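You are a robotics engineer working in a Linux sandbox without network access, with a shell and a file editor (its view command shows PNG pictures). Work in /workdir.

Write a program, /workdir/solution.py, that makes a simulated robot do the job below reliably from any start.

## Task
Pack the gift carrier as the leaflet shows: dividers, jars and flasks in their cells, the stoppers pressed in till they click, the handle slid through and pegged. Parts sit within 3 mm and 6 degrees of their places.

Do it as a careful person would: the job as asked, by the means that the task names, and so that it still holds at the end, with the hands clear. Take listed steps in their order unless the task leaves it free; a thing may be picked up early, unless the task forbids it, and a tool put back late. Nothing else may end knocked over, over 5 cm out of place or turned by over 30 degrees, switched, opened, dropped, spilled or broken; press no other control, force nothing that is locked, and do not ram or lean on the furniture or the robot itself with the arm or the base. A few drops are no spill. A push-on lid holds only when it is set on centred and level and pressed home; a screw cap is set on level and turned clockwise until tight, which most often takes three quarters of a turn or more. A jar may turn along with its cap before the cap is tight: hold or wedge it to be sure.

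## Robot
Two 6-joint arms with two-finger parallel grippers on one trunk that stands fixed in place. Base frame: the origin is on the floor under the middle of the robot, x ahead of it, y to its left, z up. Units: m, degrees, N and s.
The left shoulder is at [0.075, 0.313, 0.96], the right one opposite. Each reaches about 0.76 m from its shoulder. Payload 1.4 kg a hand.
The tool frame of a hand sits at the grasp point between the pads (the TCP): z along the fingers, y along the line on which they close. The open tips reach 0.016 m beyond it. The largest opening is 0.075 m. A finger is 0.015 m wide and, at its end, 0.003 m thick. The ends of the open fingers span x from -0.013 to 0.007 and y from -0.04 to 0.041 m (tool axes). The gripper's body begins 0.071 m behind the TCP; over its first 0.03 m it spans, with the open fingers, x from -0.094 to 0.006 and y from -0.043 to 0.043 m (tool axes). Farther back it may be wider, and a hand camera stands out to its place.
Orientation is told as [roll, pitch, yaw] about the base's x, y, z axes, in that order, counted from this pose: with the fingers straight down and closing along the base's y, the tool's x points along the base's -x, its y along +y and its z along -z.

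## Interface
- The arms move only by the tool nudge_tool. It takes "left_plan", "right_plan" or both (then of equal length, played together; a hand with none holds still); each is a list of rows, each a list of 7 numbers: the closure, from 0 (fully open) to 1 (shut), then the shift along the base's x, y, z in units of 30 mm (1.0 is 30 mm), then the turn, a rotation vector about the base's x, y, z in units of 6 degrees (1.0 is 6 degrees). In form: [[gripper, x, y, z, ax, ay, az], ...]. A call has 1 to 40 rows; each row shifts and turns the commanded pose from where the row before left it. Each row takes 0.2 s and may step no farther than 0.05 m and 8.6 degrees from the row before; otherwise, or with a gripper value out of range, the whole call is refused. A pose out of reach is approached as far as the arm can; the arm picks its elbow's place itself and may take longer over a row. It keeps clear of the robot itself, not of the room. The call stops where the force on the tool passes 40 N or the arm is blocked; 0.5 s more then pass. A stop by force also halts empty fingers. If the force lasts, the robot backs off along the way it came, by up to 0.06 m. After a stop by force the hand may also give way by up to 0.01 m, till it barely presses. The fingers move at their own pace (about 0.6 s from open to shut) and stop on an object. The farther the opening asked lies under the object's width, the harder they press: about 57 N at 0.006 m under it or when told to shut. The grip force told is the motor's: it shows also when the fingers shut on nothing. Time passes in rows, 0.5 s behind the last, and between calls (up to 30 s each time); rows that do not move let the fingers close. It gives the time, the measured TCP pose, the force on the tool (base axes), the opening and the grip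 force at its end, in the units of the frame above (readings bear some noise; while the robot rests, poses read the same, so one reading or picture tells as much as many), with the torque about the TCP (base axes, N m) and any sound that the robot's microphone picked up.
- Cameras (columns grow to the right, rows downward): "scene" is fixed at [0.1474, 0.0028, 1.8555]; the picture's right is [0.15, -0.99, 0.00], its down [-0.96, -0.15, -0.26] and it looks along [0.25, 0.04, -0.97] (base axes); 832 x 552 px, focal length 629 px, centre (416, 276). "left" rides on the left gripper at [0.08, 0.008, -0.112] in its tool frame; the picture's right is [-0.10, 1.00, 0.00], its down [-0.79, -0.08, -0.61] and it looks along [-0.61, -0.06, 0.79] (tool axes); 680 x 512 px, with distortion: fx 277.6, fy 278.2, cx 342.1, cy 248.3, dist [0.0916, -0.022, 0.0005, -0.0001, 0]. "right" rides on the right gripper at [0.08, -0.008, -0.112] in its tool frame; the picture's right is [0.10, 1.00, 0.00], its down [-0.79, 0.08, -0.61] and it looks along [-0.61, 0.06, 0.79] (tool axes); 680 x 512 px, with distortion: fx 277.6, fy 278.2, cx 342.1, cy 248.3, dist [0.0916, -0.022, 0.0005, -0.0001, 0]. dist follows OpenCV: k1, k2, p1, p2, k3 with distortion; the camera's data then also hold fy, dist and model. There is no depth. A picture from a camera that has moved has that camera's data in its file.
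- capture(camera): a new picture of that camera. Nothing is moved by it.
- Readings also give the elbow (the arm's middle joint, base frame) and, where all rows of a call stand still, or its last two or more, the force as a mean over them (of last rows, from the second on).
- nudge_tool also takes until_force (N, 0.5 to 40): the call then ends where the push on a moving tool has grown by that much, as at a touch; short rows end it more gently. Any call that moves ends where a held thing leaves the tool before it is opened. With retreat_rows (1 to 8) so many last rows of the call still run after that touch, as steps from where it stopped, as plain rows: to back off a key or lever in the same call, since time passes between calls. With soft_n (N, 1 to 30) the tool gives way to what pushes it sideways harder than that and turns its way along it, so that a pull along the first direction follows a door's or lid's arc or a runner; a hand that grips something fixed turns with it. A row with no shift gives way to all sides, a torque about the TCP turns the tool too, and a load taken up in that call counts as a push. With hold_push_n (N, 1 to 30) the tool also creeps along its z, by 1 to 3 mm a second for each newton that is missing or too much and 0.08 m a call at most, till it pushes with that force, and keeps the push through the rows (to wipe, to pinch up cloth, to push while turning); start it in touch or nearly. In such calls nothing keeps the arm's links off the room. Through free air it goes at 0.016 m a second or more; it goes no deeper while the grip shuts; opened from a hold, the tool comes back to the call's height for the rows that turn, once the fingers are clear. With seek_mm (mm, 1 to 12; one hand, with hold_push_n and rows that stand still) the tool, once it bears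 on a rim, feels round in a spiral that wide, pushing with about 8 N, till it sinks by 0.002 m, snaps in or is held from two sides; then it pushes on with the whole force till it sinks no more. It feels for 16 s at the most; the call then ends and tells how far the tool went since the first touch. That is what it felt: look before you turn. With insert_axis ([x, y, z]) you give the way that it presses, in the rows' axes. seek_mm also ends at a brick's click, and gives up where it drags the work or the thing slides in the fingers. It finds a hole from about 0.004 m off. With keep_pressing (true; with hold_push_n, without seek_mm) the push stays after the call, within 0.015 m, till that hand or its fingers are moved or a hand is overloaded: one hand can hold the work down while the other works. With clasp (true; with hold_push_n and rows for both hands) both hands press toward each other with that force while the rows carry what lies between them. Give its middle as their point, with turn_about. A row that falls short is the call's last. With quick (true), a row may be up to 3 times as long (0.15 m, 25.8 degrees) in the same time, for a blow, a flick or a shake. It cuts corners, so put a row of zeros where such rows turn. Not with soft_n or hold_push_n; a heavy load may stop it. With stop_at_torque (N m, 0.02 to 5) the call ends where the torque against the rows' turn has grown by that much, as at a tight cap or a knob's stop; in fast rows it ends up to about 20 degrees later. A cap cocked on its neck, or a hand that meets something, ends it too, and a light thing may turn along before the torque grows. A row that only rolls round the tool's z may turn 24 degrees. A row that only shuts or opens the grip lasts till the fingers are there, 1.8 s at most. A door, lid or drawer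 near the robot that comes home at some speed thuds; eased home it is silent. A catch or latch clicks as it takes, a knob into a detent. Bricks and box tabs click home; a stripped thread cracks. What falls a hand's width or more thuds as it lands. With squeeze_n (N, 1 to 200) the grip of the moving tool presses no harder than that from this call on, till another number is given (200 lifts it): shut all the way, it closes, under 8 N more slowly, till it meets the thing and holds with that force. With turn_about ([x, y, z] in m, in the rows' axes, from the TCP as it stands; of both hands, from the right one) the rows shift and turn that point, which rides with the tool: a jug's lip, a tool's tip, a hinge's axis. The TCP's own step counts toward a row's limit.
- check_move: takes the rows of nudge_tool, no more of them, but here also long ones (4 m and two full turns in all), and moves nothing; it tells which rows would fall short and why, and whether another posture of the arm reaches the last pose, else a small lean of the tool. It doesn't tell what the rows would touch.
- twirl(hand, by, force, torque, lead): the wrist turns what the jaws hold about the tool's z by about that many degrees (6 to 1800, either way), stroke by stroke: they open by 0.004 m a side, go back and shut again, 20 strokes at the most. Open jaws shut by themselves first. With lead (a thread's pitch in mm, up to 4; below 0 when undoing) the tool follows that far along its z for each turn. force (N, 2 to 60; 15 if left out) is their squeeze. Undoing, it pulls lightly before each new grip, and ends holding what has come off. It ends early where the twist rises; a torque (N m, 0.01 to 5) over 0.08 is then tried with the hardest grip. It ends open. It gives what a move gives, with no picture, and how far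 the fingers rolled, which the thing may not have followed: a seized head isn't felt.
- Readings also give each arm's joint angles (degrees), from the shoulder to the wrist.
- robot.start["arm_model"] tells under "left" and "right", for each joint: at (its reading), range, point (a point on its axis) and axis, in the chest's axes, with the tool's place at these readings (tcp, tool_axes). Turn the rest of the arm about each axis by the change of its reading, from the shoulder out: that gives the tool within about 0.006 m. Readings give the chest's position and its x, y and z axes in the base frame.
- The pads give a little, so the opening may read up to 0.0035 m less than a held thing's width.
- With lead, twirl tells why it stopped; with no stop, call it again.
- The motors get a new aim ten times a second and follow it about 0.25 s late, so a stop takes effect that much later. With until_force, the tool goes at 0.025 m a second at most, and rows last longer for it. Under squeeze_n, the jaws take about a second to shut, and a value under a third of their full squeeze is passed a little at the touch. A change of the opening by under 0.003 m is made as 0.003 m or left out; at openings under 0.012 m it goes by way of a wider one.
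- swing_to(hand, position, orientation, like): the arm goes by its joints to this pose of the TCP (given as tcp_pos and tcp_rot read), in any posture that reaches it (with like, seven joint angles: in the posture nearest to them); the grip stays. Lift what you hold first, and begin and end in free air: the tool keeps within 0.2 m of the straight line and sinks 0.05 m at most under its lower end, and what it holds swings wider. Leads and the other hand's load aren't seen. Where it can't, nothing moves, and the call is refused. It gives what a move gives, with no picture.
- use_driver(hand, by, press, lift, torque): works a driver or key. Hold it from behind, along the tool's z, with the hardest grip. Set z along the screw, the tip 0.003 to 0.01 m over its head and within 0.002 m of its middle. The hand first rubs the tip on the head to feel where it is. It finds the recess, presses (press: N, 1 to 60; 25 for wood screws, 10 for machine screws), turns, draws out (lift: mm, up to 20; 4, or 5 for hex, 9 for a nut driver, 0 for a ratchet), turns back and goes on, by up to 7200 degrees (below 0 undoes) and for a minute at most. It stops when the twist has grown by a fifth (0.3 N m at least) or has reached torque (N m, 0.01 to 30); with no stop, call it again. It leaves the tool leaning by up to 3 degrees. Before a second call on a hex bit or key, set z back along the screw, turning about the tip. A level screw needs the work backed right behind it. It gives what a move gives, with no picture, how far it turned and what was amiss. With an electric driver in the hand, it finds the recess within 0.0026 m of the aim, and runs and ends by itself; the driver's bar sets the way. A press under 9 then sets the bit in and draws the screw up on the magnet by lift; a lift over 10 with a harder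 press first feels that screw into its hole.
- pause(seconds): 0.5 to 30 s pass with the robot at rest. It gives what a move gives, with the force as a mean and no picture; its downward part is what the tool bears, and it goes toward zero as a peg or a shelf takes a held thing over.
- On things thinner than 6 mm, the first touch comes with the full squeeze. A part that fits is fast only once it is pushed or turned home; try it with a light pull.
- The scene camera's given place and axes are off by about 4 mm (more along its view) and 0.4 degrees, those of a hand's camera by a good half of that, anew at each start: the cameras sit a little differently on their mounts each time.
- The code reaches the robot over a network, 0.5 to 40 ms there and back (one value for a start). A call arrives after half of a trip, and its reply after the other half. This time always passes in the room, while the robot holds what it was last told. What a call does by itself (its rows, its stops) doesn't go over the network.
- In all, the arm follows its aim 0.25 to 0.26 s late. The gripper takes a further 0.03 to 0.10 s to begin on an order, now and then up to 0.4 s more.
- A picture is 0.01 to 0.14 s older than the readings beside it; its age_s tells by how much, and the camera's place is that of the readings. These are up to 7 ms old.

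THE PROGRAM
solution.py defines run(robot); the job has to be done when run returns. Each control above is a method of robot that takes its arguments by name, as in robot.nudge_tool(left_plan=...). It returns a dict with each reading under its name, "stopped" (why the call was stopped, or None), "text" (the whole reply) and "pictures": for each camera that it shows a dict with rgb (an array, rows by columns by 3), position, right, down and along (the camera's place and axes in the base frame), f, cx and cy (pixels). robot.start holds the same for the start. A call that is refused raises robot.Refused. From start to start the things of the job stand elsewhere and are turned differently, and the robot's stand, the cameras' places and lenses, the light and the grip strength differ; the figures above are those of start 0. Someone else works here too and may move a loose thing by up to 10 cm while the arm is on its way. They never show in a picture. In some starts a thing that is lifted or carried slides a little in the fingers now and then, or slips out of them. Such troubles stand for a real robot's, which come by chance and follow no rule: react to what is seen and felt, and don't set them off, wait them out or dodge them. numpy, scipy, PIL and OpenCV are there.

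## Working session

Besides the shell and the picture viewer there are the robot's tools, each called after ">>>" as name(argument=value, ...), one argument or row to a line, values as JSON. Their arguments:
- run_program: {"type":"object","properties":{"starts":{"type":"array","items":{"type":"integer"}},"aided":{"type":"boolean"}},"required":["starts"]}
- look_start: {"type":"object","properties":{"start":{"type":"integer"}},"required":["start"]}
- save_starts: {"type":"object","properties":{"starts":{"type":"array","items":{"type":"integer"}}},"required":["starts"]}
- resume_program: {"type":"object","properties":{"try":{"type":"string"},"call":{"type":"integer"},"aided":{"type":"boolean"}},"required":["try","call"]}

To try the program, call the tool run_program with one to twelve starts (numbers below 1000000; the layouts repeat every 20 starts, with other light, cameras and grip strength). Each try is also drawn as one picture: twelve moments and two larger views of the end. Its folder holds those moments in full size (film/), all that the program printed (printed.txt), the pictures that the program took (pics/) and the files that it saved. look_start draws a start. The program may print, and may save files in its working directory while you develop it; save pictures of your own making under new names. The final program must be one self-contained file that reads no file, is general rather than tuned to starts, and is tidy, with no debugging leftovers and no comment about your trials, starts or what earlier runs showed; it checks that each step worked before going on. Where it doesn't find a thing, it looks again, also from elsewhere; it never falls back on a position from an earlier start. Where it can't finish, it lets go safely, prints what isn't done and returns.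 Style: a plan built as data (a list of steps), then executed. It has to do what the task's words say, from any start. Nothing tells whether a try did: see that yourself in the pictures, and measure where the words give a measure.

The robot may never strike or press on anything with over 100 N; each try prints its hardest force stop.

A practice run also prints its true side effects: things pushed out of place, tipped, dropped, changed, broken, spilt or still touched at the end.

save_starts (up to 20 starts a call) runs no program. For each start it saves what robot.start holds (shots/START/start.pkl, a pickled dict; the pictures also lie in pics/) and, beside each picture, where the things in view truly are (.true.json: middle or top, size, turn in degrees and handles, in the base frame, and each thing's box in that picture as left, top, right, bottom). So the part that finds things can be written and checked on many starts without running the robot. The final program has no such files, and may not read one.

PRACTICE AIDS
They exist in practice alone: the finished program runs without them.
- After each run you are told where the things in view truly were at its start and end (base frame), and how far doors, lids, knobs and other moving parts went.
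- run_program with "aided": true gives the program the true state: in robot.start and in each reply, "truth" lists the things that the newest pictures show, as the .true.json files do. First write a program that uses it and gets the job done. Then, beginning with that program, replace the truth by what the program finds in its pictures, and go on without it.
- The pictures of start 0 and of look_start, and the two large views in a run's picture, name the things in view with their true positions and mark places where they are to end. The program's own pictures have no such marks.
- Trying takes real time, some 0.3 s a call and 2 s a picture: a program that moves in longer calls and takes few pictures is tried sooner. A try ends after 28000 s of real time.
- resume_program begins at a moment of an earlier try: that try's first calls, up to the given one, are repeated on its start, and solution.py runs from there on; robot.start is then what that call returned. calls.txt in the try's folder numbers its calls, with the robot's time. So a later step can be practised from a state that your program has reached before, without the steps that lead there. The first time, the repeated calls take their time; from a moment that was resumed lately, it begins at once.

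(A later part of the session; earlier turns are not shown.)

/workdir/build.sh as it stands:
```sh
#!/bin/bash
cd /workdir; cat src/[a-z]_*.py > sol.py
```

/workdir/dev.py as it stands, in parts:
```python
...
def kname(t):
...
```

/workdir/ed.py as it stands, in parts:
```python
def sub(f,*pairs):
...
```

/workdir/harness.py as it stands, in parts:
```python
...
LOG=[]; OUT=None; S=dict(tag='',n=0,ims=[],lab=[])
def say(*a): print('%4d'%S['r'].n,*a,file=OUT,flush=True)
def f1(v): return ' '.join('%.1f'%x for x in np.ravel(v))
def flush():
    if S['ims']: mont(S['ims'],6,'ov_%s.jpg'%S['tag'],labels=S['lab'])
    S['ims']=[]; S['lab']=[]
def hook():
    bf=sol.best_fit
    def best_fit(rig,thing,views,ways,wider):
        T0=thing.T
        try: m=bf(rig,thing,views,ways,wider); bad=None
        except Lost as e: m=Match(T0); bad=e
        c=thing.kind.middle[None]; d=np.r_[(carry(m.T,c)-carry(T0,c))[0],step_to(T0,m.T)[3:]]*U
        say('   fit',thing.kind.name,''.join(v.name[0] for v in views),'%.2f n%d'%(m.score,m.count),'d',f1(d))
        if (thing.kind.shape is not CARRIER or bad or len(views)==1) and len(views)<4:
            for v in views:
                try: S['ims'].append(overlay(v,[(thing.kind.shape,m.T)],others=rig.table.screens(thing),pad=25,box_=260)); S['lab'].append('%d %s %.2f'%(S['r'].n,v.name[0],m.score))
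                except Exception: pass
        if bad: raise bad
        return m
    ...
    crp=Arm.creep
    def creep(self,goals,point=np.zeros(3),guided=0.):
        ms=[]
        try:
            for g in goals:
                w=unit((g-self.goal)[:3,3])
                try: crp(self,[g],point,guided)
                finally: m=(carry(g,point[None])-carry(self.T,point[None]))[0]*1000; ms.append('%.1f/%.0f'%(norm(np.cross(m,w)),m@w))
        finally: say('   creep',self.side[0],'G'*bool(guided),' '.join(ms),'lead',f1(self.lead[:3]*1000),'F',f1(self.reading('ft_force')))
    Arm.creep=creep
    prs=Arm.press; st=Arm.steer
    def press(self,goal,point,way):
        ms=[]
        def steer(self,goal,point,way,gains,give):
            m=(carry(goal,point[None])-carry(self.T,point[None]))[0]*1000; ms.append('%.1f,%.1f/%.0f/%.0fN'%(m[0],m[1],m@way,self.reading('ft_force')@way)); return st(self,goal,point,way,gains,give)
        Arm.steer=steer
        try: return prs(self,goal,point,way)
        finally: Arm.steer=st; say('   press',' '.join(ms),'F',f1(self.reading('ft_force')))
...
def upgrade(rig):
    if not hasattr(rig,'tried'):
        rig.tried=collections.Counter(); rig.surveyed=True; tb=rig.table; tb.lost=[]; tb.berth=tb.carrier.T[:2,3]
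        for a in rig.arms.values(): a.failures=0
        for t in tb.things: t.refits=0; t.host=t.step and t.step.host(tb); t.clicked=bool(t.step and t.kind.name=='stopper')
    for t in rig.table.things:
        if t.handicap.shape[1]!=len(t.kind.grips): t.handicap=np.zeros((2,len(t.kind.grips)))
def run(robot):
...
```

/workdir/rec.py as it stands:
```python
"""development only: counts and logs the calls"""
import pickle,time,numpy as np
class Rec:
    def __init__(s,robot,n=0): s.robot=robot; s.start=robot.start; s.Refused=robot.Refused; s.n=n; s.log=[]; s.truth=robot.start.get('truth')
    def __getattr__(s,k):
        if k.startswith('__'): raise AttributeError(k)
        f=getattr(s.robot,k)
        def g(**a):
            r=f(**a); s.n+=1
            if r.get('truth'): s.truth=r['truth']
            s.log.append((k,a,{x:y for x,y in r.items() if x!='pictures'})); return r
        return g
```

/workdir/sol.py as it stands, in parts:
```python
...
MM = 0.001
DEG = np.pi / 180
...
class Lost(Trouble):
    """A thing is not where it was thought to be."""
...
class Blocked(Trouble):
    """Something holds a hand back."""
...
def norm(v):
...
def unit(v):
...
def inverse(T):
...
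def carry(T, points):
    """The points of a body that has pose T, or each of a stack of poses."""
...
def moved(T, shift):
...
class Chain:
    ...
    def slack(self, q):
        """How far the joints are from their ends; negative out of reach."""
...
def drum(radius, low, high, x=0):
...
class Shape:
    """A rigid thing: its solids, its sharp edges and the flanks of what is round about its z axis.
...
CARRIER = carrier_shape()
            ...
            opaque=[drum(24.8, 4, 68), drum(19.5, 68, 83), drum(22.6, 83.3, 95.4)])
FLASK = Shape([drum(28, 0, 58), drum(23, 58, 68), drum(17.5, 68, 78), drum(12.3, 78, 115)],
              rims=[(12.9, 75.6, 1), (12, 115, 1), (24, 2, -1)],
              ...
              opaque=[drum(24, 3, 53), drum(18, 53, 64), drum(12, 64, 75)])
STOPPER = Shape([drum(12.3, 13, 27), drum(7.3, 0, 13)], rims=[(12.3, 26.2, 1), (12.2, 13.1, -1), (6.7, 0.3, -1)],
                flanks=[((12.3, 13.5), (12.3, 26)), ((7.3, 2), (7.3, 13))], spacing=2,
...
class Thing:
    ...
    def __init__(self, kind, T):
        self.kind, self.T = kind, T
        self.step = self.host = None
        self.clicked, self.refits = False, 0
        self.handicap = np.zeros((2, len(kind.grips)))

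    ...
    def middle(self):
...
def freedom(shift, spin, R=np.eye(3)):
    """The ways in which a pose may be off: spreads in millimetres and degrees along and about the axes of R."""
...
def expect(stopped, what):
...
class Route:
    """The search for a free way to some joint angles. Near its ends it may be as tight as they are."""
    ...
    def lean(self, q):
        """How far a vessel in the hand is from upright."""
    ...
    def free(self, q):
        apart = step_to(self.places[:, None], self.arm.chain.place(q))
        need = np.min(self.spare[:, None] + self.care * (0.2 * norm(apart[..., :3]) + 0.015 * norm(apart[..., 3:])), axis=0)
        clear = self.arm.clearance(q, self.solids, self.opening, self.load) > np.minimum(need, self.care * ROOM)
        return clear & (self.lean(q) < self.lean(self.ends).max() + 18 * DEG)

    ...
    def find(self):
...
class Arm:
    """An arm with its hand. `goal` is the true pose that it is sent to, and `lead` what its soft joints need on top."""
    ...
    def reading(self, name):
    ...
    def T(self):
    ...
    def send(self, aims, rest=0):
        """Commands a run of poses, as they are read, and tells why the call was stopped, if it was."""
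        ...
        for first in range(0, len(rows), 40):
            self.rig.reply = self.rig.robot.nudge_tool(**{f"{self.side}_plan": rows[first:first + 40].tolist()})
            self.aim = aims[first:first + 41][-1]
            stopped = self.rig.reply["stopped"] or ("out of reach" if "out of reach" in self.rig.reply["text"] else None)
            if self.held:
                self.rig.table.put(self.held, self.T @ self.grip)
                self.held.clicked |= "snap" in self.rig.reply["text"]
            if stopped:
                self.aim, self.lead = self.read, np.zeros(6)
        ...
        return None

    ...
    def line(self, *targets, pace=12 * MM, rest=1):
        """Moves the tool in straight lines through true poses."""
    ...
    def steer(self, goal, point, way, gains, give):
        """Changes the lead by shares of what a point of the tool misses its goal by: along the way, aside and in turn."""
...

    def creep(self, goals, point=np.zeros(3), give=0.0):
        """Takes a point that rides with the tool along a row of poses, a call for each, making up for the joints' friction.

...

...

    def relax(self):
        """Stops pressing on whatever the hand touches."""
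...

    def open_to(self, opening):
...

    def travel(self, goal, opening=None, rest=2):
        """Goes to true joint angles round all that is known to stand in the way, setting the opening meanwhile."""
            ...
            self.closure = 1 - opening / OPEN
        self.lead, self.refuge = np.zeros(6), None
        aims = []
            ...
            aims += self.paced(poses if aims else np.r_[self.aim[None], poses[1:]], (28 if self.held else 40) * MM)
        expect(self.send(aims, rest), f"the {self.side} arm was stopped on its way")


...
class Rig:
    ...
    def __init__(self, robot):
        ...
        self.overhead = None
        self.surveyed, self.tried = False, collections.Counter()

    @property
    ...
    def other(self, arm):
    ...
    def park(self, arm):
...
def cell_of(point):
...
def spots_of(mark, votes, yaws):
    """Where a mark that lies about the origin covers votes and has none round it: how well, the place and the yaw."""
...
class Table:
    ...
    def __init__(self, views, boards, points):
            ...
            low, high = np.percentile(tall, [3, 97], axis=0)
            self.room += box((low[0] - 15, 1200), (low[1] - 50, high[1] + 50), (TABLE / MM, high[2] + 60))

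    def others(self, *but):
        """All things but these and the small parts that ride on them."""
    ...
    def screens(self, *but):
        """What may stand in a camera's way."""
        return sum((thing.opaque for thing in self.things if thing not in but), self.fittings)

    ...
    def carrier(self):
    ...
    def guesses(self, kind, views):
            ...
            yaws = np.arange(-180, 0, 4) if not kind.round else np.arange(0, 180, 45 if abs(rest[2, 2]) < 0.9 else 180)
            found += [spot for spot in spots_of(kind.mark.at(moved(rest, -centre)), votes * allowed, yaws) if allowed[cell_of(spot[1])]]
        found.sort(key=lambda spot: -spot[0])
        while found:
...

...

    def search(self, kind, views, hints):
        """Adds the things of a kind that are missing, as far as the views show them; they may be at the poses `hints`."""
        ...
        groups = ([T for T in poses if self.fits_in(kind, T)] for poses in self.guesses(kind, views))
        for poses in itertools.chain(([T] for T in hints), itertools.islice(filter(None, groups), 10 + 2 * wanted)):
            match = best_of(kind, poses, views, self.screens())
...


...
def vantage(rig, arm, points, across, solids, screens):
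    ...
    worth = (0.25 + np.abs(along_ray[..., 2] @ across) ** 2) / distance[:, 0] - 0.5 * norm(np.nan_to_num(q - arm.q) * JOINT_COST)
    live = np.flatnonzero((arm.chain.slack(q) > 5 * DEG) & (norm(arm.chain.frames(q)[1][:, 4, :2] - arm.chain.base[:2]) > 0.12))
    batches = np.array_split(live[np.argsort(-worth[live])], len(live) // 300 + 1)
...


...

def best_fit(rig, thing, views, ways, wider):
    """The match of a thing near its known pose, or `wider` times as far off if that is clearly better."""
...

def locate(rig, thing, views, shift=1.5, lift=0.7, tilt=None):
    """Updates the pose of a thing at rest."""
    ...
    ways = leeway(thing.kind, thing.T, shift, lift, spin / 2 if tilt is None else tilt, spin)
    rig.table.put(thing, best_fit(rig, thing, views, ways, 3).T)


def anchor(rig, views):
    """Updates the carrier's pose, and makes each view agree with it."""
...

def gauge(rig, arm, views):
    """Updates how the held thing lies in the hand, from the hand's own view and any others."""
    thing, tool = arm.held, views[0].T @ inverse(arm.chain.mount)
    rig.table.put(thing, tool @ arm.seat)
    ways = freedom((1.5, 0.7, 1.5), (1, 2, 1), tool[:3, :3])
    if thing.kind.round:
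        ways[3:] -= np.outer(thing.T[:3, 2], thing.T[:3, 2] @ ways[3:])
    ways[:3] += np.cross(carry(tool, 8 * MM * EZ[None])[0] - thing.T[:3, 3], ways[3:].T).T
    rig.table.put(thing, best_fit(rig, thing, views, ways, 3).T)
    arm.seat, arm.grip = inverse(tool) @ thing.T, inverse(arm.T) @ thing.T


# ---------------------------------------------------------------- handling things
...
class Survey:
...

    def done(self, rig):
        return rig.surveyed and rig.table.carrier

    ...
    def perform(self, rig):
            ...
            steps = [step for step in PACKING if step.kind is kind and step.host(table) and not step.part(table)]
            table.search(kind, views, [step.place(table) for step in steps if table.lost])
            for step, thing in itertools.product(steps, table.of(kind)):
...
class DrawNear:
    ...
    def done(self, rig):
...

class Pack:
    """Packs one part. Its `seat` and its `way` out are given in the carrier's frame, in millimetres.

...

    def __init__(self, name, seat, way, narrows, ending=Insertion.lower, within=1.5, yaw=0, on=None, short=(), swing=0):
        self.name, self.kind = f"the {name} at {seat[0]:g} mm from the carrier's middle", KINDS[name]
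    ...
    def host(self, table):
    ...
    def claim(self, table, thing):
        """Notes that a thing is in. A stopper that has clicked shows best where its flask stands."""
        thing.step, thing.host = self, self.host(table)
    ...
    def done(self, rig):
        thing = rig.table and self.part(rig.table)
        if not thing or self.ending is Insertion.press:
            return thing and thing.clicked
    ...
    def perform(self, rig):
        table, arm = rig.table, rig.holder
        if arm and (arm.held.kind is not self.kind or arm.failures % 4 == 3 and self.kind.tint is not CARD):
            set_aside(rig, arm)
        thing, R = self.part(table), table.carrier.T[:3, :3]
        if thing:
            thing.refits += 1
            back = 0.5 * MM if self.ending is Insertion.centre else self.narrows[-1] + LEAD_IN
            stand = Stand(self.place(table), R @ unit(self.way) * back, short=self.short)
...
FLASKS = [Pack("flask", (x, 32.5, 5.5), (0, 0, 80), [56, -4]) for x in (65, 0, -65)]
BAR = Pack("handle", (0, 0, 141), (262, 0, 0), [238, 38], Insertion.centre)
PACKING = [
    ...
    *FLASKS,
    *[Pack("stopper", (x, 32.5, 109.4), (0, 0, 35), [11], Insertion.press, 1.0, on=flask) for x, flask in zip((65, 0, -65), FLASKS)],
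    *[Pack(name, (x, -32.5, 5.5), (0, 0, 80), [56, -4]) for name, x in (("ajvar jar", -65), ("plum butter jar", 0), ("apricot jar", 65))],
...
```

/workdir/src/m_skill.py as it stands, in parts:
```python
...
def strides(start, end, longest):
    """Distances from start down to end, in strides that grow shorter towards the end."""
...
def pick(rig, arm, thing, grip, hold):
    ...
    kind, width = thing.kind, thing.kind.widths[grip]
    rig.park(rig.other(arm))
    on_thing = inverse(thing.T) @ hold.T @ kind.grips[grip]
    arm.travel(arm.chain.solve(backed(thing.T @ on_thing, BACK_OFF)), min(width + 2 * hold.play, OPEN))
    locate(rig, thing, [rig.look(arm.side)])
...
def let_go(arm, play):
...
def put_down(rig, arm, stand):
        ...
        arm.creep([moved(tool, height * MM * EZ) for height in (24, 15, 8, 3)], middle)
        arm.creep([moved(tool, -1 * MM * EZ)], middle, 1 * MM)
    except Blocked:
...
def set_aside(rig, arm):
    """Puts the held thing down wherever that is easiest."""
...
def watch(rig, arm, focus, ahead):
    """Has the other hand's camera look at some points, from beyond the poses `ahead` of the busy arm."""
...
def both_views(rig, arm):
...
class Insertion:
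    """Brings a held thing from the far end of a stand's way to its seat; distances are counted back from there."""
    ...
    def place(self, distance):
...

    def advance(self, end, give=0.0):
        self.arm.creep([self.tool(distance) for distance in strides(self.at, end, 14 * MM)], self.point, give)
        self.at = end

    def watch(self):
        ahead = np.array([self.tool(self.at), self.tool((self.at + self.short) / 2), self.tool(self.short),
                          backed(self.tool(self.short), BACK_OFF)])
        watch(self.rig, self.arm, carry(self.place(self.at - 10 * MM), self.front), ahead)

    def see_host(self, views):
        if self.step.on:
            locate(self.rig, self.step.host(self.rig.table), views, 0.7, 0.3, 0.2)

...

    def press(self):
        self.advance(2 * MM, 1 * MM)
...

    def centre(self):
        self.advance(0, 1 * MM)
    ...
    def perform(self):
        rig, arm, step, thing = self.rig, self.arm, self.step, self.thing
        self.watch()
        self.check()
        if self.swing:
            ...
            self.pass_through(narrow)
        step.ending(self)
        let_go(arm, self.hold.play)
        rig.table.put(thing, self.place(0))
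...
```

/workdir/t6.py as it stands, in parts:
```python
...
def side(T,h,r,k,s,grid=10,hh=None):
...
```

```bash
cd /workdir && cat ed.py && cat > e2.py <<'E'
from ed import sub
sub('h',
'''        return clear & (self.lean(q) < self.lean(self.ends).max() + 18 * DEG)''',
'''        return clear & (self.lean(q) < self.lean(self.ends).max() + 18 * DEG / max(self.care, 0.45))''',
('    def creep(self, goals','    def relax(self):'),
'''    def creep(self, goals, point=np.zeros(3), give=0.0, turning=0.3):
        """Takes a point that rides with the tool along a row of poses, a call for each, making up for the joints' friction.

        Where the point is guided by what it touches, it may `give` sideways by so much.
        """
        for goal in goals:
            way = unit((carry(goal, point[None]) - carry(self.goal, point[None]))[0])
            expect(self.line(goal, pace=8 * MM, rest=0), f"the {self.side} arm was stopped")
            lag = self.steer(goal, point, way, (0.5, 0.65, turning), give)
            if self.reading("ft_force") @ way < -FIRM or lag > 6.5 * MM or norm(self.lead[:3]) > 18 * MM:
                raise Blocked(f"the {self.side} hand is held up")

    def press(self, goal, point, way):
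        """Pushes harder and harder, keeping a point of the tool in line, then eases off; tells whether something snapped home."""
        aims, lead = [], self.lead
        while not self.rig.snapped and self.reading("ft_force") @ way > -HARDEST and len(aims) < 20:
            aims.append(self.aim)
            self.lead = self.lead + np.r_[3 * MM * way, 0, 0, 0]
            if self.line(goal, rest=0):
                aims, lead = [self.aim], np.zeros(6)
                break
            self.steer(goal, point, way, (0, 0.9, 0.3), 0)
        self.lead = lead
        self.send(aims[::-1], rest=1)

''',
'''                self.held.clicked |= "snap" in self.rig.reply["text"]
''','',
'''            self.aim = aims[first:first + 41][-1]
''','''            self.aim = aims[first:first + 41][-1]
            self.rig.snapped |= "snap" in self.rig.reply["text"]
''',
'; tells whether something snapped home."""','."""',
'keeping a point of the tool in line, then eases off.','keeping a point of the tool in line, till something snaps home; then eases off.',
('    def travel(self, goal','        self.lead, self.refuge'),
'''    def travel(self, goal, opening=None, rest=2, tries=3):
        """Goes to true joint angles round all that is known to stand in the way, setting the opening meanwhile."""
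        path = Route(self, goal, max(self.opening, opening or 0)).find()
        if opening is not None:
            self.closure = 1 - opening / OPEN
''',
'''        expect(self.send(aims, rest), f"the {self.side} arm was stopped on its way")
''','''        stopped = self.send(aims, rest)
        if stopped == "out of reach" and tries > 1:
            return self.travel(goal, opening, rest, tries - 1)
        return expect(stopped, f"the {self.side} arm was stopped on its way")
''')
sub('i','''        self.surveyed, self.tried = False, collections.Counter()
''','''        self.surveyed, self.snapped, self.tried = False, False, collections.Counter()
''')
sub('k','''(arm.chain.slack(q) > 5 * DEG) & (norm(''','''(arm.chain.slack(q) > 7 * DEG) & (np.abs(q[:, 4]) < 65 * DEG)
                          & (norm(''')
sub('e',
('FLASK = Shape(','STOPPER = Shape('),
'''FLASK, STOPPERED_FLASK = (
    Shape([drum(28, 0, 58), drum(23, 58, 68), drum(17.5, 68, 78), drum(12.3, 78, 115)],
          rims=[(12.9, 75.6, 1), (24, 2, -1), *rims],
          flanks=[((24.6, 5), (24.6, 52)), ((23.5, 55), (13, 75)), ((27.9, 8), (27.9, 54)), ((26.2, 58), (14.1, 79)),
                  ((11.8, 84), (12.5, 112)), *flanks],
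          opaque=[drum(24, 3, 53), drum(18, 53, 64), drum(12, 64, 75), *opaque])
    for rims, flanks, opaque in (([(12, 115, 1)], [((8.1, 101), (8.1, 113))], []),
                                 ([(12.3, 135.6, 1), (12.2, 122.5, -1)] * 3, [((12.3, 123), (12.3, 135))] * 3, [drum(12.3, 122.4, 135.7)])))
''',
'''        self.kind, self.T = kind, T
''','''        self.kind, self.shape, self.T = kind, kind.shape, T
''')
sub('j',
'''        return sum((thing.opaque for thing in self.things if thing not in but), self.fittings)''',
'''        return sum((thing.opaque for thing in self.things if (thing.host if thing.clicked else thing) not in but), self.fittings)''',
'''TABLE / MM, high[2] + 60))
''','''TABLE / MM, high[2] + 60))
        self.open &= self.room.gap(AREA + (TABLE + 0.1) * EZ) > 0
''',
'''            found += [spot for spot in spots_of(kind.mark.at(moved(rest, -centre)), votes * allowed, yaws) if allowed[cell_of(spot[1])]]
''','''            spots = [spot for spot in spots_of(kind.mark.at(moved(rest, -centre)), votes * allowed, yaws) if allowed[cell_of(spot[1])]]
            found += [(merit + (rank < 2), *spot) for rank, (merit, *spot) in enumerate(sorted(spots, key=lambda spot: -spot[0]))]
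''',
'''    def search(self, kind, views, hints):''','''    def search(self, kind, views, hints, patience):''',
'10 + 2 * wanted','patience + 2 * wanted')
sub('l',
('def best_fit(','def locate('),
'''def best_fit(rig, thing, views, ways, wider, shifts=()):
    """The match of a thing within `ways` of its known pose, or within the `wider` ones or after a shift if that is clearly better."""
    shape, screens = thing.shape, rig.table.screens(thing)
    near = fit(shape, thing.T, views, ways, screens, (8, 4, 2))
    far = max([fit(shape, thing.T, views, wider, screens, (24, 12, 6, 3, 2), 1500)]
              + [fit(shape, moved(thing.T, shift), views, wider / 3, screens, (8, 4, 2)) for shift in shifts],
              key=lambda match: match.score * (match.count > 0.6 * near.count))
    match = far if far.score > near.score + 0.05 else near
    if match.score < thing.kind.sure - 0.17:
        raise Lost(f"the {thing.kind.name} is not where it was")
    return match


''',
'best_fit(rig, thing, views, ways, 3).T)\n\n\ndef anchor','best_fit(rig, thing, views, ways, 3 * ways).T)\n\n\ndef anchor',
('def gauge(','    arm.seat, arm.grip = inverse'),
'''def gauge(rig, arm, views):
    """Updates how the held thing lies in the hand, from the hand's own view and any others. It may have slid down."""
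    thing, tool = arm.held, views[0].T @ inverse(arm.chain.mount)
    rig.table.put(thing, tool @ arm.seat)
    ways = freedom((1.5, 0.7, 1.5), (1, 2, 1), tool[:3, :3])
    if thing.kind.round:
        ways[3:] -= np.outer(thing.T[:3, 2], thing.T[:3, 2] @ ways[3:])
    ways[:3] += np.cross(carry(tool, 8 * MM * EZ[None])[0] - thing.T[:3, 3], ways[3:].T).T
    usual = ways * ([1, 1, 1, 0.25, 0.15, 0.25] if thing.kind.filled else 1)
    down = unit(np.cross(tool[:3, 1], np.cross(tool[:3, 1], EZ)))
    rig.table.put(thing, best_fit(rig, thing, views, usual, 3 * ways, np.outer([0, 4, 8, 12], down * MM)).T)
''')
sub('m',
'''        arm.creep([moved(tool, -1 * MM * EZ)], middle, 1 * MM)''','''        arm.creep([moved(tool, -1 * MM * EZ)], middle, 1 * MM, 0)''',
('    def advance(self','    def watch(self)'),
'''    def advance(self, end, give=0.0):
        """Steers by the thing's tip; a bar is steered by where it passes the first window, and turned about that."""
        for distance in strides(self.at, end, 14 * MM):
            inside = self.step.narrows[0] - distance
            if self.thing.shape is HANDLE and inside > 0:
                self.arm.creep([self.tool(distance)], self.point + inside * self.out @ self.tool(0)[:3, :3], 0.5 * MM, 0.5)
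            else:
                self.arm.creep([self.tool(distance)], self.point, give, 0 if give else 0.3)
        self.at = end

''',
'''            locate(self.rig, self.step.host(self.rig.table), views, 0.7, 0.3, 0.2)''',
'''            locate(self.rig, self.step.host(self.rig.table), views, 1.5 if self.thing.clicked else 0.7, 0.3, 0.2)''',
('    def press(self):','    def centre(self)'),
'''    def release(self):
        let_go(self.arm, self.hold.play)
        self.rig.table.put(self.thing, self.place(0))

    def press(self):
        """Pushes with the shut fingertips on the thing's top, so that what it sits in can rock but is not dragged."""
        rig, arm, tool = self.rig, self.arm, self.tool(0)
        edge = np.array([0.5 - np.clip(60 * tool[2, 0], -5.5, 5.5), 0, 15.5]) * MM
        point = carry(arm.grip @ inverse(arm.seat), edge[None])[0]
        home = moved(tool, (carry(self.place(0), 2 * self.thing.kind.middle[None]) - carry(tool, point[None]))[0])
        arm.refuge = arm.T
        arm.open_to(0)
        arm.line(moved(home, 27 * MM * self.out))
        with contextlib.suppress(Blocked):
            arm.creep([moved(home, height * MM * self.out) for height in (20, 14, 9, 5)], point)
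        arm.press(moved(home, 1 * MM * self.out), point, -self.out)
        self.thing.clicked = rig.snapped
        arm.line(moved(home, 20 * MM * self.out), arm.refuge, rest=2)

    def inspect(self):
        rig, thing = self.rig, self.thing
        if thing.clicked:
            self.step.claim(rig.table, thing)
        views = both_views(rig, self.arm)
        self.see_host(views)
        if not thing.clicked:
            locate(rig, thing, views, 1.5, 3, 1)
            self.step.claim(rig.table, thing)

''',
'''        rig, arm, step, thing = self.rig, self.arm, self.step, self.thing
        self.watch()
''','''        rig, step = self.rig, self.step
        rig.snapped = False
        self.watch()
''',
('        step.ending(self)\n','        rig.park(rig.other(arm))\n\n'),
'''        for action in step.ending:
            action(self)
        self.inspect()
''')
sub('n',
'''            table.search(kind, views, [step.place(table) for step in steps if table.lost])''',
'''            table.search(kind, views, [step.place(table) for step in steps if table.lost], 4 + 8 * min(rig.tried[self], 3))''',
'ending=Insertion.lower,','ending=SET_DOWN,',
'''class Pack:
''','''SET_DOWN = Insertion.lower, Insertion.release
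PRESS_HOME = Insertion.lower, Insertion.release, Insertion.press
CENTRE = Insertion.centre, Insertion.release


class Pack:
''',
('        """Notes that a thing is in.','    def done(self, rig):\n        thing'),
'''        """Notes that a thing is in. A stopper that has clicked is one with its flask."""
        thing.step, thing.host = self, self.host(table)
        if thing.clicked:
            thing.T, thing.host.shape = self.place(table), STOPPERED_FLASK

''',
'self.ending is Insertion.press','self.ending is PRESS_HOME','self.ending is Insertion.centre','self.ending is CENTRE',
'[238, 38], Insertion.centre)','[238, 38], CENTRE, 2.0)',
'[11], Insertion.press, 1.0, on=flask) for x, flask in zip((65, 0, -65), FLASKS)]','[11], PRESS_HOME, 1.0, on=flask) for x, flask in zip((65, 0, -65), FLASKS)]',
'''        if arm and (arm.held.kind is not self.kind or arm.failures % 4 == 3 and self.kind.tint is not CARD):
            set_aside(rig, arm)
''','''        if arm and (arm.held.kind is not self.kind or arm.failures % 4 == 3 and self.kind.tint is not CARD):
            with contextlib.suppress(NoWay if arm.held.kind is self.kind else ()):
                set_aside(rig, arm)
''')
E
python e2.py; tail -32 src/m_skill.py
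```

```text
def sub(f,*pairs):
    f='/workdir/'+(f if '.' in f else __import__('glob').glob('/workdir/src/'+f+'_*.py')[0][9:]); s=open(f).read()
    for a,b in zip(pairs[::2],pairs[1::2]):
        if isinstance(a,tuple): a=s[s.index(a[0]):s.index(a[1],s.index(a[0])) if a[1] else None]
        assert s.count(a)==1,(f,a,s.count(a)); s=s.replace(a,b)
    open(f,'w').write(s)
        if not thing.clicked:
            locate(rig, thing, views, 1.5, 3, 1)
            self.step.claim(rig.table, thing)

    def centre(self):
        self.advance(0, 1 * MM)
        self.check()
        for _ in range(6):
            if abs(self.offset()[0]) > 0.8 * MM:
                self.arm.lead = self.arm.lead - np.r_[0.7 * self.offset()[0] * self.out, 0, 0, 0]
                self.arm.line(self.tool(0), rest=0)

    def perform(self):
        rig, step = self.rig, self.step
        rig.snapped = False
        self.watch()
        self.check()
        if self.swing:
            self.swing_in()
        for narrow in [narrow for narrow in step.narrows if narrow + LEAD_IN < self.at + 1 * MM]:
            if self.at > narrow + LEAD_IN + 1 * MM:
                self.advance(narrow + LEAD_IN, 1 * MM)
                if step.kind.shape is HANDLE:
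                    self.watch()
                self.check()
            self.pass_through(narrow)
        for action in step.ending:
            action(self)
        self.inspect()
        rig.park(rig.other(arm))
```

```bash
cd /workdir && cat > e2.py <<'E'
from ed import sub
sub('m','''    def release(self):''','''    def lodge(self):
        self.advance(1.5 * MM, 1 * MM)

    def release(self):''')
sub('n','PRESS_HOME = Insertion.lower,','PRESS_HOME = Insertion.lodge,')
sub('harness.py',
'''LOG=[];''','''def _shape(n): return getattr(sol,n)
_names={id(v):k for k,v in vars(sol).items() if isinstance(v,Shape)}
copyreg.pickle(Shape,lambda s:(_shape,(_names[id(s)],)) if id(s) in _names else s.__reduce_ex__(2))
BUF=[]
LOG=[];''',
'''def say(*a): print('%4d'%S['r'].n,*a,file=OUT,flush=True)''',
'''def say(*a):
    if BUF: print('%4d'%BUF[-1][0],'   creep',BUF[0][1],' '.join(b[2] for b in BUF),BUF[-1][3],file=OUT); BUF.clear()
    print('%4d'%S['r'].n,*a,file=OUT,flush=True)
def true_miss(rig,thing,T):
    tr=S['r'].truth or []; mid=carry(T,thing.kind.middle[None])[0]; c=[u for u in tr if 'gift' in u['name']]; us=[u for u in tr if kname(u)==thing.kind.name]
    if not us or not c or not rig.table.carrier or thing.shape is CARRIER: return ''
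    u=min(us,key=lambda u:norm(np.array(u['centre'])-mid)); e=mid-u['centre']-(rig.table.carrier.middle-c[0]['centre'])
    return 'err '+f1(e*1000)+' tilt %.0f/%d'%(np.arccos(T[2,2])/DEG,u['tilt'])+(' BAD' if norm(e)>.004 else '')''',
'''ways,wider):
        T0''','''*a):
        T0''','''bf(rig,thing,views,ways,wider)''','''bf(rig,thing,views,*a)''',
"""'d',f1(d))""","""'d',f1(d),true_miss(rig,thing,m.T))""",
'[(thing.kind.shape,m.T)]','[(thing.shape,m.T)]',
('    def creep(self,goals','    Arm.creep=creep'),
'''    def creep(self,goals,point=np.zeros(3),guided=0.,*a):
        for g in goals:
            w=unit((g-self.goal)[:3,3])
            try: crp(self,[g],point,guided,*a)
            finally: m=(carry(g,point[None])-carry(self.T,point[None]))[0]*1000; BUF.append((S['r'].n,self.side[0],'%.1f%s%.0f'%(norm(np.cross(m,w)),'/g'[bool(guided)],m@w),'lead '+f1(self.lead[:3]*1000)+' F '+f1(self.reading('ft_force'))))
''',
'''    for t in rig.table.things:
        if t.handicap''','''    rig.snapped=False
    for t in rig.table.things+rig.table.lost:
        if not hasattr(t,'shape'): t.shape=STOPPERED_FLASK if any(u.host is t and u.clicked for u in rig.table.things) else t.kind.shape
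        if t.handicap''')
E
python e2.py; ./build.sh; python -c "import harness"; echo '{"troubles":5,"until":9}' > cfg.json; grep -E "done 5" runs/022_start{19,5,7,11}/dev.txt
```

```text
runs/022_start19/dev.txt: 300 done 5 t 455 real 493 mine 1.4 -1.1 0.4 | true 0.5 0.6 -0.0 tilt 0
runs/022_start19/dev.txt: 485 done 5 t 692 real 765 mine -0.8 -0.5 0.6 | true -1.5 -0.3 -0.0 tilt 0
runs/022_start5/dev.txt: 373 NOT done 5 t 586 real 606 mine -3.8 1.2 -0.3 | true -3.7 1.3 -0.0 tilt 0
runs/022_start5/dev.txt: 418 done 5 t 640 real 674 mine 1.8 0.6 0.4 | true 2.3 1.4 -0.0 tilt 0
runs/022_start5/dev.txt: 615 done 5 t 909 real 969 mine -0.2 2.3 -1.2 | true -0.7 1.4 -0.0 tilt 0
runs/022_start7/dev.txt: 309 done 5 t 462 real 499 mine 0.0 1.4 -0.1 | true -0.1 1.5 -0.0 tilt 0
runs/022_start11/dev.txt: 334 NOT done 5 t 493 real 532 mine 1.2 -2.5 -0.3 | true 1.9 -2.5 -0.0 tilt 0
runs/022_start11/dev.txt: 358 done 5 t 526 real 562 mine 0.5 0.7 -0.1 | true 1.9 1.5 -0.0 tilt 0
```

>>> resume_program(
  try="022_start19",
  call=300,
  aided=true,
)

```text
start 19: the program ran to its end; ended at 508 s after 44 calls; force stops 0; side effects: none; picture: runs/023_start19/film.png
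truly, at the start (base frame, m): gift carrier middle [0.518, -0.022, 0.846], turned -88.0 degrees; long card divider middle [0.591, -0.301, 0.798], turned -92.0 degrees; carrier handle middle [0.441, -0.295, 0.787], turned -92.0 degrees; small ajvar jar middle [0.463, 0.181, 0.818], turned -87.0 degrees; brandy flask middle [0.549, 0.379, 0.827], turned -81.0 degrees; small plum butter jar middle [0.439, 0.387, 0.818], turned 21.0 degrees; brandy flask middle [0.558, 0.275, 0.827], turned -87.0 degrees; small apricot jar middle [0.477, 0.276, 0.818], turned -89.0 degrees; brandy flask middle [0.544, 0.154, 0.827], turned -55.0 degrees; short card divider middle [0.541, -0.299, 0.798], turned -92.0 degrees; handle peg middle [0.4, -0.366, 0.777], turned 110.0 degrees; short card divider middle [0.493, -0.297, 0.798], turned -92.0 degrees; handle peg middle [0.555, -0.4, 0.777], turned -147.0 degrees; flask stopper middle [0.351, 0.193, 0.784], turned 89.0 degrees; flask stopper middle [0.395, 0.312, 0.784], turned 158.0 degrees; flask stopper middle [0.61, 0.401, 0.773], turned -141.0 degrees
truly, at the end (base frame, m): gift carrier middle [0.408, -0.011, 0.846], turned -89.0 degrees; long card divider middle [0.408, -0.011, 0.794], turned -89.0 degrees; carrier handle middle [0.442, -0.295, 0.787], turned -92.0 degrees; small ajvar jar middle [0.463, 0.181, 0.818], turned -87.0 degrees; brandy flask middle [0.442, -0.01, 0.823], turned -133.0 degrees; small plum butter jar middle [0.439, 0.387, 0.818], turned 21.0 degrees; brandy flask middle [0.44, 0.054, 0.823], turned -139.0 degrees; small apricot jar middle [0.477, 0.276, 0.818], turned -89.0 degrees; brandy flask middle [0.442, -0.076, 0.823], turned -145.0 degrees; short card divider middle [0.408, -0.044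, 0.794], turned -179.0 degrees; handle peg middle [0.4, -0.366, 0.777], turned 110.0 degrees; short card divider middle [0.407, 0.021, 0.794], turned -179.0 degrees; handle peg middle [0.556, -0.401, 0.777], turned -148.0 degrees; flask stopper middle [0.442, -0.076, 0.883], turned 47.0 degrees; flask stopper middle [0.395, 0.312, 0.784], turned 158.0 degrees; flask stopper middle [0.61, 0.401, 0.773], turned -141.0 degrees
CRASH 6 NameError("name 'arm' is not defined")

undone [7, 8, 9, 10, 11, 12, 13, 14] calls 344 real 43
```

```bash
cd /workdir && python - <<'E'
from ed import sub
sub('m','''        self.inspect()
        rig.park(rig.other(arm))''','''        self.inspect()
        rig.park(rig.other(self.arm))''')
E
./build.sh; python -m pyflakes sol.py 2>/dev/null | head; cut -c1-220 runs/023_start19/dev.txt | head -30
```

```text
 300 STEP 6 the stopper at 65 mm f
 300  pick stopper left at 346.4 194.3 784.2 up 1.00 grip -5.0 0.0 30.9 lean -28 tilt 32 cost 0.4 play 7.5
 302    fit stopper l 0.81 n83 d 0.1 1.3 -0.0 0.3 -1.1 0.0 err -0.7 0.9 0.7 tilt 5/3
 308    creep l 2.6/0 1.2/0 1.8/1 1.0/-0 0.1/-0 1.0/0 lead 2.6 0.3 1.8 F -3.1 1.4 1.5
 309    opening 23.4 55.6
 314    fit carrier lr 0.70 n508 d -1.0 -1.1 -0.1 0.0 0.0 -0.2 
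 314    fit flask lr 0.59 n219 d -0.2 0.4 0.1 -0.1 0.2 0.0 err -0.9 0.2 0.1 tilt 0/0
 314    fit stopper lr 0.82 n80 d -0.2 0.5 -0.7 -0.1 -0.2 0.0 err 0.1 0.8 0.1 tilt 1/1
 330    creep l 2.9/3 3.1/-3 1.5/1 0.4/1 1.4g-5 0.9g-2 1.0g-0 0.8g1 1.2/4 0.6/-1 1.0/-1 1.5/-1 lead 0.7 -0.6 2.5 F 5.8 -5.9 2.2
 340    send l -> None ['heard: snap'] F -1.7 1.9 21.6
 341    press -2.4,2.7/1/-6N -1.3,1.2/0/-8N -0.3,1.6/0/-9N -2.7,2.7/-0/-6N -2.5,0.8/-1/-9N -2.4,2.8/-1/-11N -2.1,1.9/-2/-13N -1.4,2.2/-3/-16N -2.4,1.8/-4/-18N -0.6,1.7/-5/-22N F -4.9 6.4 -0.7
 344    fit carrier lr 0.73 n543 d 0.2 -0.7 0.2 -0.0 -0.0 -0.1 
 344    fit flask lr 0.42 n379 d 0.4 -0.6 0.0 -0.0 0.1 0.0 err -0.7 0.5 0.2 tilt 1/0
 344 Traceback (most recent call last):
  File "/workdir/harness.py", line 131, in run
    attempt(rig,step); S['tag']='%d_%d'%(k,n0); flush(); save(rig)
    ~~~~~~~^^^^^^^^^^
  File "/workdir/sol.py", line 2157, in attempt
    step.perform(rig)
    ~~~~~~~~~~~~^^^^^
  File "/workdir/sol.py", line 2107, in perform
    Insertion(rig, arm, self, stand).perform()
    ~~~~~~~~~~~~~~~~~~~~~~~~~~~~~~~~~~~~~~~~^^
  File "/workdir/sol.py", line 1978, in perform
    rig.park(rig.other(arm))
                       ^^^
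NameError: name 'arm' is not defined. Did you mean: 'self.arm'?
```

```bash
cd /workdir && ls runs/023_start19/*.jpg; grep -n "opaque" src/f_fit.py
```

```text
runs/023_start19/ov_6.jpg
37:    seen = in_sight(view, points, others + shape.opaque.at(T))
```

View /workdir/runs/023_start19/ov_6.jpg

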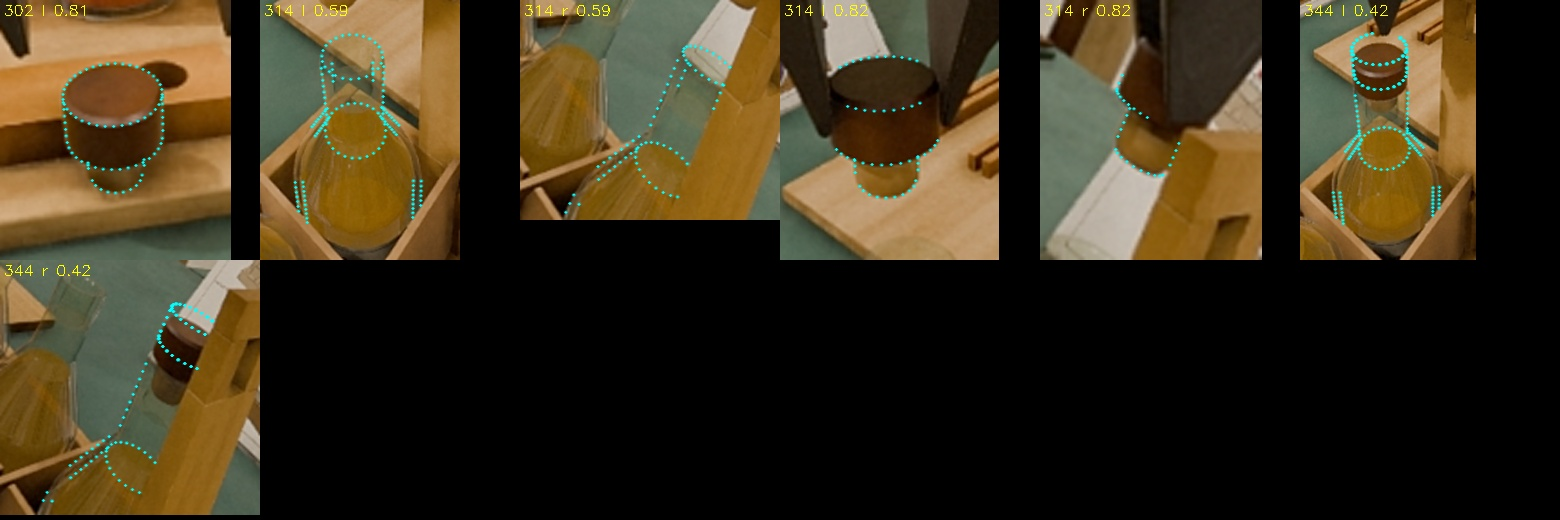

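```bash
cd /workdir && python - <<'E'
from ed import sub
sub('e','[(12.3, 135.6, 1), (12.2, 122.5, -1)] * 3, [((12.3, 123), (12.3, 135))] * 3, [drum(12.3, 122.4, 135.7)]','[(12.3, 130.1, 1), (12.2, 117, -1)] * 3, [((12.3, 117.5), (12.3, 130))] * 3, [drum(12.3, 117, 130.2)]')
E
./build.sh; echo '{"troubles":6}' > cfg.json
```

```text
(no output)
```

>>> resume_program(
  try="022_start19",
  call=300,
  aided=true,
)

```text
start 19: the program ran to its end; ended at 968 s after 400 calls; force stops 0; side effects: none; picture: runs/024_start19/film.png
truly, at the start (base frame, m): gift carrier middle [0.518, -0.022, 0.846], turned -88.0 degrees; long card divider middle [0.591, -0.301, 0.798], turned -92.0 degrees; carrier handle middle [0.441, -0.295, 0.787], turned -92.0 degrees; small ajvar jar middle [0.463, 0.181, 0.818], turned -87.0 degrees; brandy flask middle [0.549, 0.379, 0.827], turned -81.0 degrees; small plum butter jar middle [0.439, 0.387, 0.818], turned 21.0 degrees; brandy flask middle [0.558, 0.275, 0.827], turned -87.0 degrees; small apricot jar middle [0.477, 0.276, 0.818], turned -89.0 degrees; brandy flask middle [0.544, 0.154, 0.827], turned -55.0 degrees; short card divider middle [0.541, -0.299, 0.798], turned -92.0 degrees; handle peg middle [0.4, -0.366, 0.777], turned 110.0 degrees; short card divider middle [0.493, -0.297, 0.798], turned -92.0 degrees; handle peg middle [0.555, -0.4, 0.777], turned -147.0 degrees; flask stopper middle [0.351, 0.193, 0.784], turned 89.0 degrees; flask stopper middle [0.395, 0.312, 0.784], turned 158.0 degrees; flask stopper middle [0.61, 0.401, 0.773], turned -141.0 degrees
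truly, at the end (base frame, m): gift carrier middle [0.408, -0.011, 0.846], turned -89.0 degrees; long card divider middle [0.408, -0.011, 0.794], turned -89.0 degrees; carrier handle middle [0.408, -0.011, 0.909], turned -89.0 degrees; small ajvar jar middle [0.376, 0.052, 0.814], turned -164.0 degrees; brandy flask middle [0.442, -0.011, 0.823], turned -133.0 degrees; small plum butter jar middle [0.376, -0.012, 0.814], turned -20.0 degrees; brandy flask middle [0.44, 0.054, 0.823], turned -139.0 degrees; small apricot jar middle [0.377, -0.076, 0.814], turned -142.0 degrees; brandy flask middle [0.442, -0.076, 0.823], turned -145.0 degrees; short card divider middle [0.409, -0.044, 0.794], turned -179.0 degrees; handle peg middle [0.406, 0.105, 0.914], turned -39.0 degrees; short card divider middle [0.408, 0.021, 0.794], turned -179.0 degrees; handle peg middle [0.412, -0.127, 0.914], turned 166.0 degrees; flask stopper middle [0.442, -0.076, 0.883], turned 47.0 degrees; flask stopper middle [0.442, -0.011, 0.883], turned 117.0 degrees; flask stopper middle [0.44, 0.054, 0.883], turned -179.0 degrees
true 0.5 1.1 0.7 0.7 1.7 1.3 0.8 1.7 1.3 2.4 0.7 1.0 0.2 0.8 1.2
undone [] calls 700 real 401
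```

```bash
cd /workdir && grep -E "done|press|BAD" runs/024_start19/dev.txt | cut -c1-170; awk '/STEP 12/{p=1} /STEP 13/{p=0} p' runs/024_start19/dev.txt | grep -v "fit carrier" | cut -c1-230; awk '/STEP 9/{p=1} /STEP 10/{p=0} p' runs/024_start19/dev.txt | cut -c1-200
```

```text
 340    press -3.1,1.7/1/-6N -1.2,3.2/0/-9N -0.9,1.1/-0/-6N -1.9,1.9/-1/-9N -2.4,2.3/-2/-14N -2.9,3.1/-2/-15N -0.8,0.6/-3/-18N -2.5,4.1/-3/-18N -0.5,-0.4/-5/-22N F -6.8 6
 344 done 6 t 510 real 40 mine 0.1 0.5 -0.4 | true 0.6 0.4 0.1 tilt 0
 390    press -1.7,1.7/-0/-8N -4.2,2.7/-1/-8N -2.3,1.8/-1/-11N -1.3,2.2/-2/-13N -2.2,3.0/-2/-13N -2.7,1.4/-3/-18N -4.1,1.8/-4/-18N -0.9,0.5/-5/-19N F -3.8 3.6 -1.6
 394 done 7 t 570 real 84 mine 0.2 1.7 -0.1 | true 0.6 1.5 0.1 tilt 0
 430    press 0.6,0.3/-1/-8N 0.4,0.3/-2/-12N -0.0,-0.2/-3/-15N -1.1,-0.9/-4/-15N -0.5,-0.3/-4/-21N F -6.3 4.9 -1.4
 434 done 8 t 622 real 122 mine 0.1 1.1 -0.1 | true 0.6 1.6 0.1 tilt 0
 472 done 9 t 669 real 160 mine -0.5 1.3 0.3 | true 1.4 1.6 0.5 tilt 0
 517 done 10 t 724 real 206 mine -0.3 -0.1 0.5 | true 0.3 0.5 0.5 tilt 0
 555 done 11 t 770 real 242 mine -1.3 -0.0 0.4 | true -0.6 0.4 0.5 tilt 0
 614 done 12 t 839 real 312 mine -0.9 -0.3 -0.6 | true 0.0 -0.0 -1.0 tilt 0
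 626    fit peg r 0.91 n68 d 2.1 1.7 -2.0 1.9 1.1 4.2 err 1.7 2.9 -2.3 tilt 88/88 BAD
 665 done 13 t 919 real 367 mine -1.0 0.2 -1.3 | true -0.0 0.0 -1.0 tilt 0
 696 done 14 t 965 real 398 mine -0.1 1.4 -1.5 | true 0.1 2.0 -1.0 tilt 0
 555 STEP 12 the handle at 0 mm fro
 555  pick handle right at 437.2 -294.1 787.0 up 1.00 grip 119.1 0.0 13.9 lean 7 tilt 7 cost 0.3 play 7.5
 558    fit handle r 0.71 n101 d 1.7 0.1 0.0 -0.0 -0.0 0.2 err 1.0 0.2 0.0 tilt 0/0
 564    creep r 1.0/2 0.5/-1 0.5/0 0.1/0 1.5/1 0.4/-1 lead 0.5 -0.3 -1.3 F -2.4 1.4 1.4
 565    opening 13.4 56.0
 570    fit handle rl 0.84 n274 d 0.1 -0.3 -1.7 -0.4 -0.3 0.0 err 1.5 -1.7 -0.9 tilt 1/0
 592    creep r 4.2/2 2.2/2 1.5/1 1.4/2 0.8g1 0.6g1 1.8g-1 1.5g1 0.7g2 1.3g-0 1.0g0 0.9g0 0.6g0 0.7g-0 0.8g-1 0.6g1 0.5g-1 0.6g-0 0.3g1 0.4g0 0.6g2 0.9g1 lead -1.4 6.1 2.4 F -5.6 -2.4 -2.0
 595    fit handle rl 0.82 n209 d 0.1 0.8 2.1 -0.1 -0.2 -0.0 err -0.0 0.4 0.1 tilt 1/1
 607    creep r 0.4g0 0.7g-1 0.6g-1 0.7g-1 0.9g-0 1.0g-0 0.8g1 0.6g1 0.7g-1 0.3g0 0.5g1 0.3g-0 lead -0.8 5.1 2.0 F -5.3 -2.0 -1.2
 609    fit handle rl 0.79 n251 d -0.3 0.0 0.1 -0.1 0.1 0.0 err -0.2 0.3 0.4 tilt 0/0
 613    fit handle rl 0.83 n260 d 0.9 -1.0 -0.5 -0.1 -0.3 0.0 err -0.2 0.9 0.4 tilt 0/0
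 614 done 12 t 839 real 312 mine -0.9 -0.3 -0.6 | true 0.0 -0.0 -1.0 tilt 0
 434 STEP 9 the ajvar jar at -65 m
 434  pick ajvar jar left at 458.7 182.9 817.9 up 1.00 grip -0.1 0.0 95.0 lean -7 tilt 7 cost 0.2 play 7.5
 436    fit ajvar jar l 0.79 n170 d -0.5 0.7 0.5 0.1 0.2 0.0 err 0.1 1.9 0.6 tilt 0/0
 442    creep l 0.6/2 0.8/1 0.5/0 0.3/-0 0.5/-0 0.0/1 lead 0.6 0.5 -1.3 F -0.4 -0.1 1.4
 443    opening 44.8 56.0
 448    fit carrier lr 0.60 n715 d 2.0 1.1 -1.0 0.1 -0.0 0.1 
 448    fit ajvar jar lr 0.70 n231 d 0.0 -0.0 -0.8 -0.0 0.2 -0.0 err -0.5 0.5 -0.5 tilt 1/1
 460    creep l 4.3/0 1.9/-0 0.9/-1 0.4/-0 0.1g0 0.2g2 1.2g-0 0.5g1 0.9g-0 0.5g1 1.0g-0 1.1g-1 lead 2.4 0.2 0.8 F -2.4 0.9 -1.7
 462    fit carrier lr 0.69 n719 d -1.1 -0.8 0.2 -0.0 -0.0 -0.0 
 462    fit ajvar jar lr 0.68 n155 d 0.2 0.4 0.3 0.3 0.0 -0.0 err -0.5 1.8 0.2 tilt 0/0
 467    creep l 2.1/0 0.8/0 0.5/1 1.1/1 0.3g2 lead 0.5 -1.9 -0.8 F -3.3 3.1 2.4
 471    fit carrier lr 0.66 n810 d 0.8 0.4 -0.1 -0.0 0.0 0.0 
 471    fit ajvar jar lr 0.74 n196 d 2.1 0.9 0.2 0.6 -0.1 -0.0 err -0.7 1.6 -0.2 tilt 1/0
 472 done 9 t 669 real 160 mine -0.5 1.3 0.3 | true 1.4 1.6 0.5 tilt 0
```

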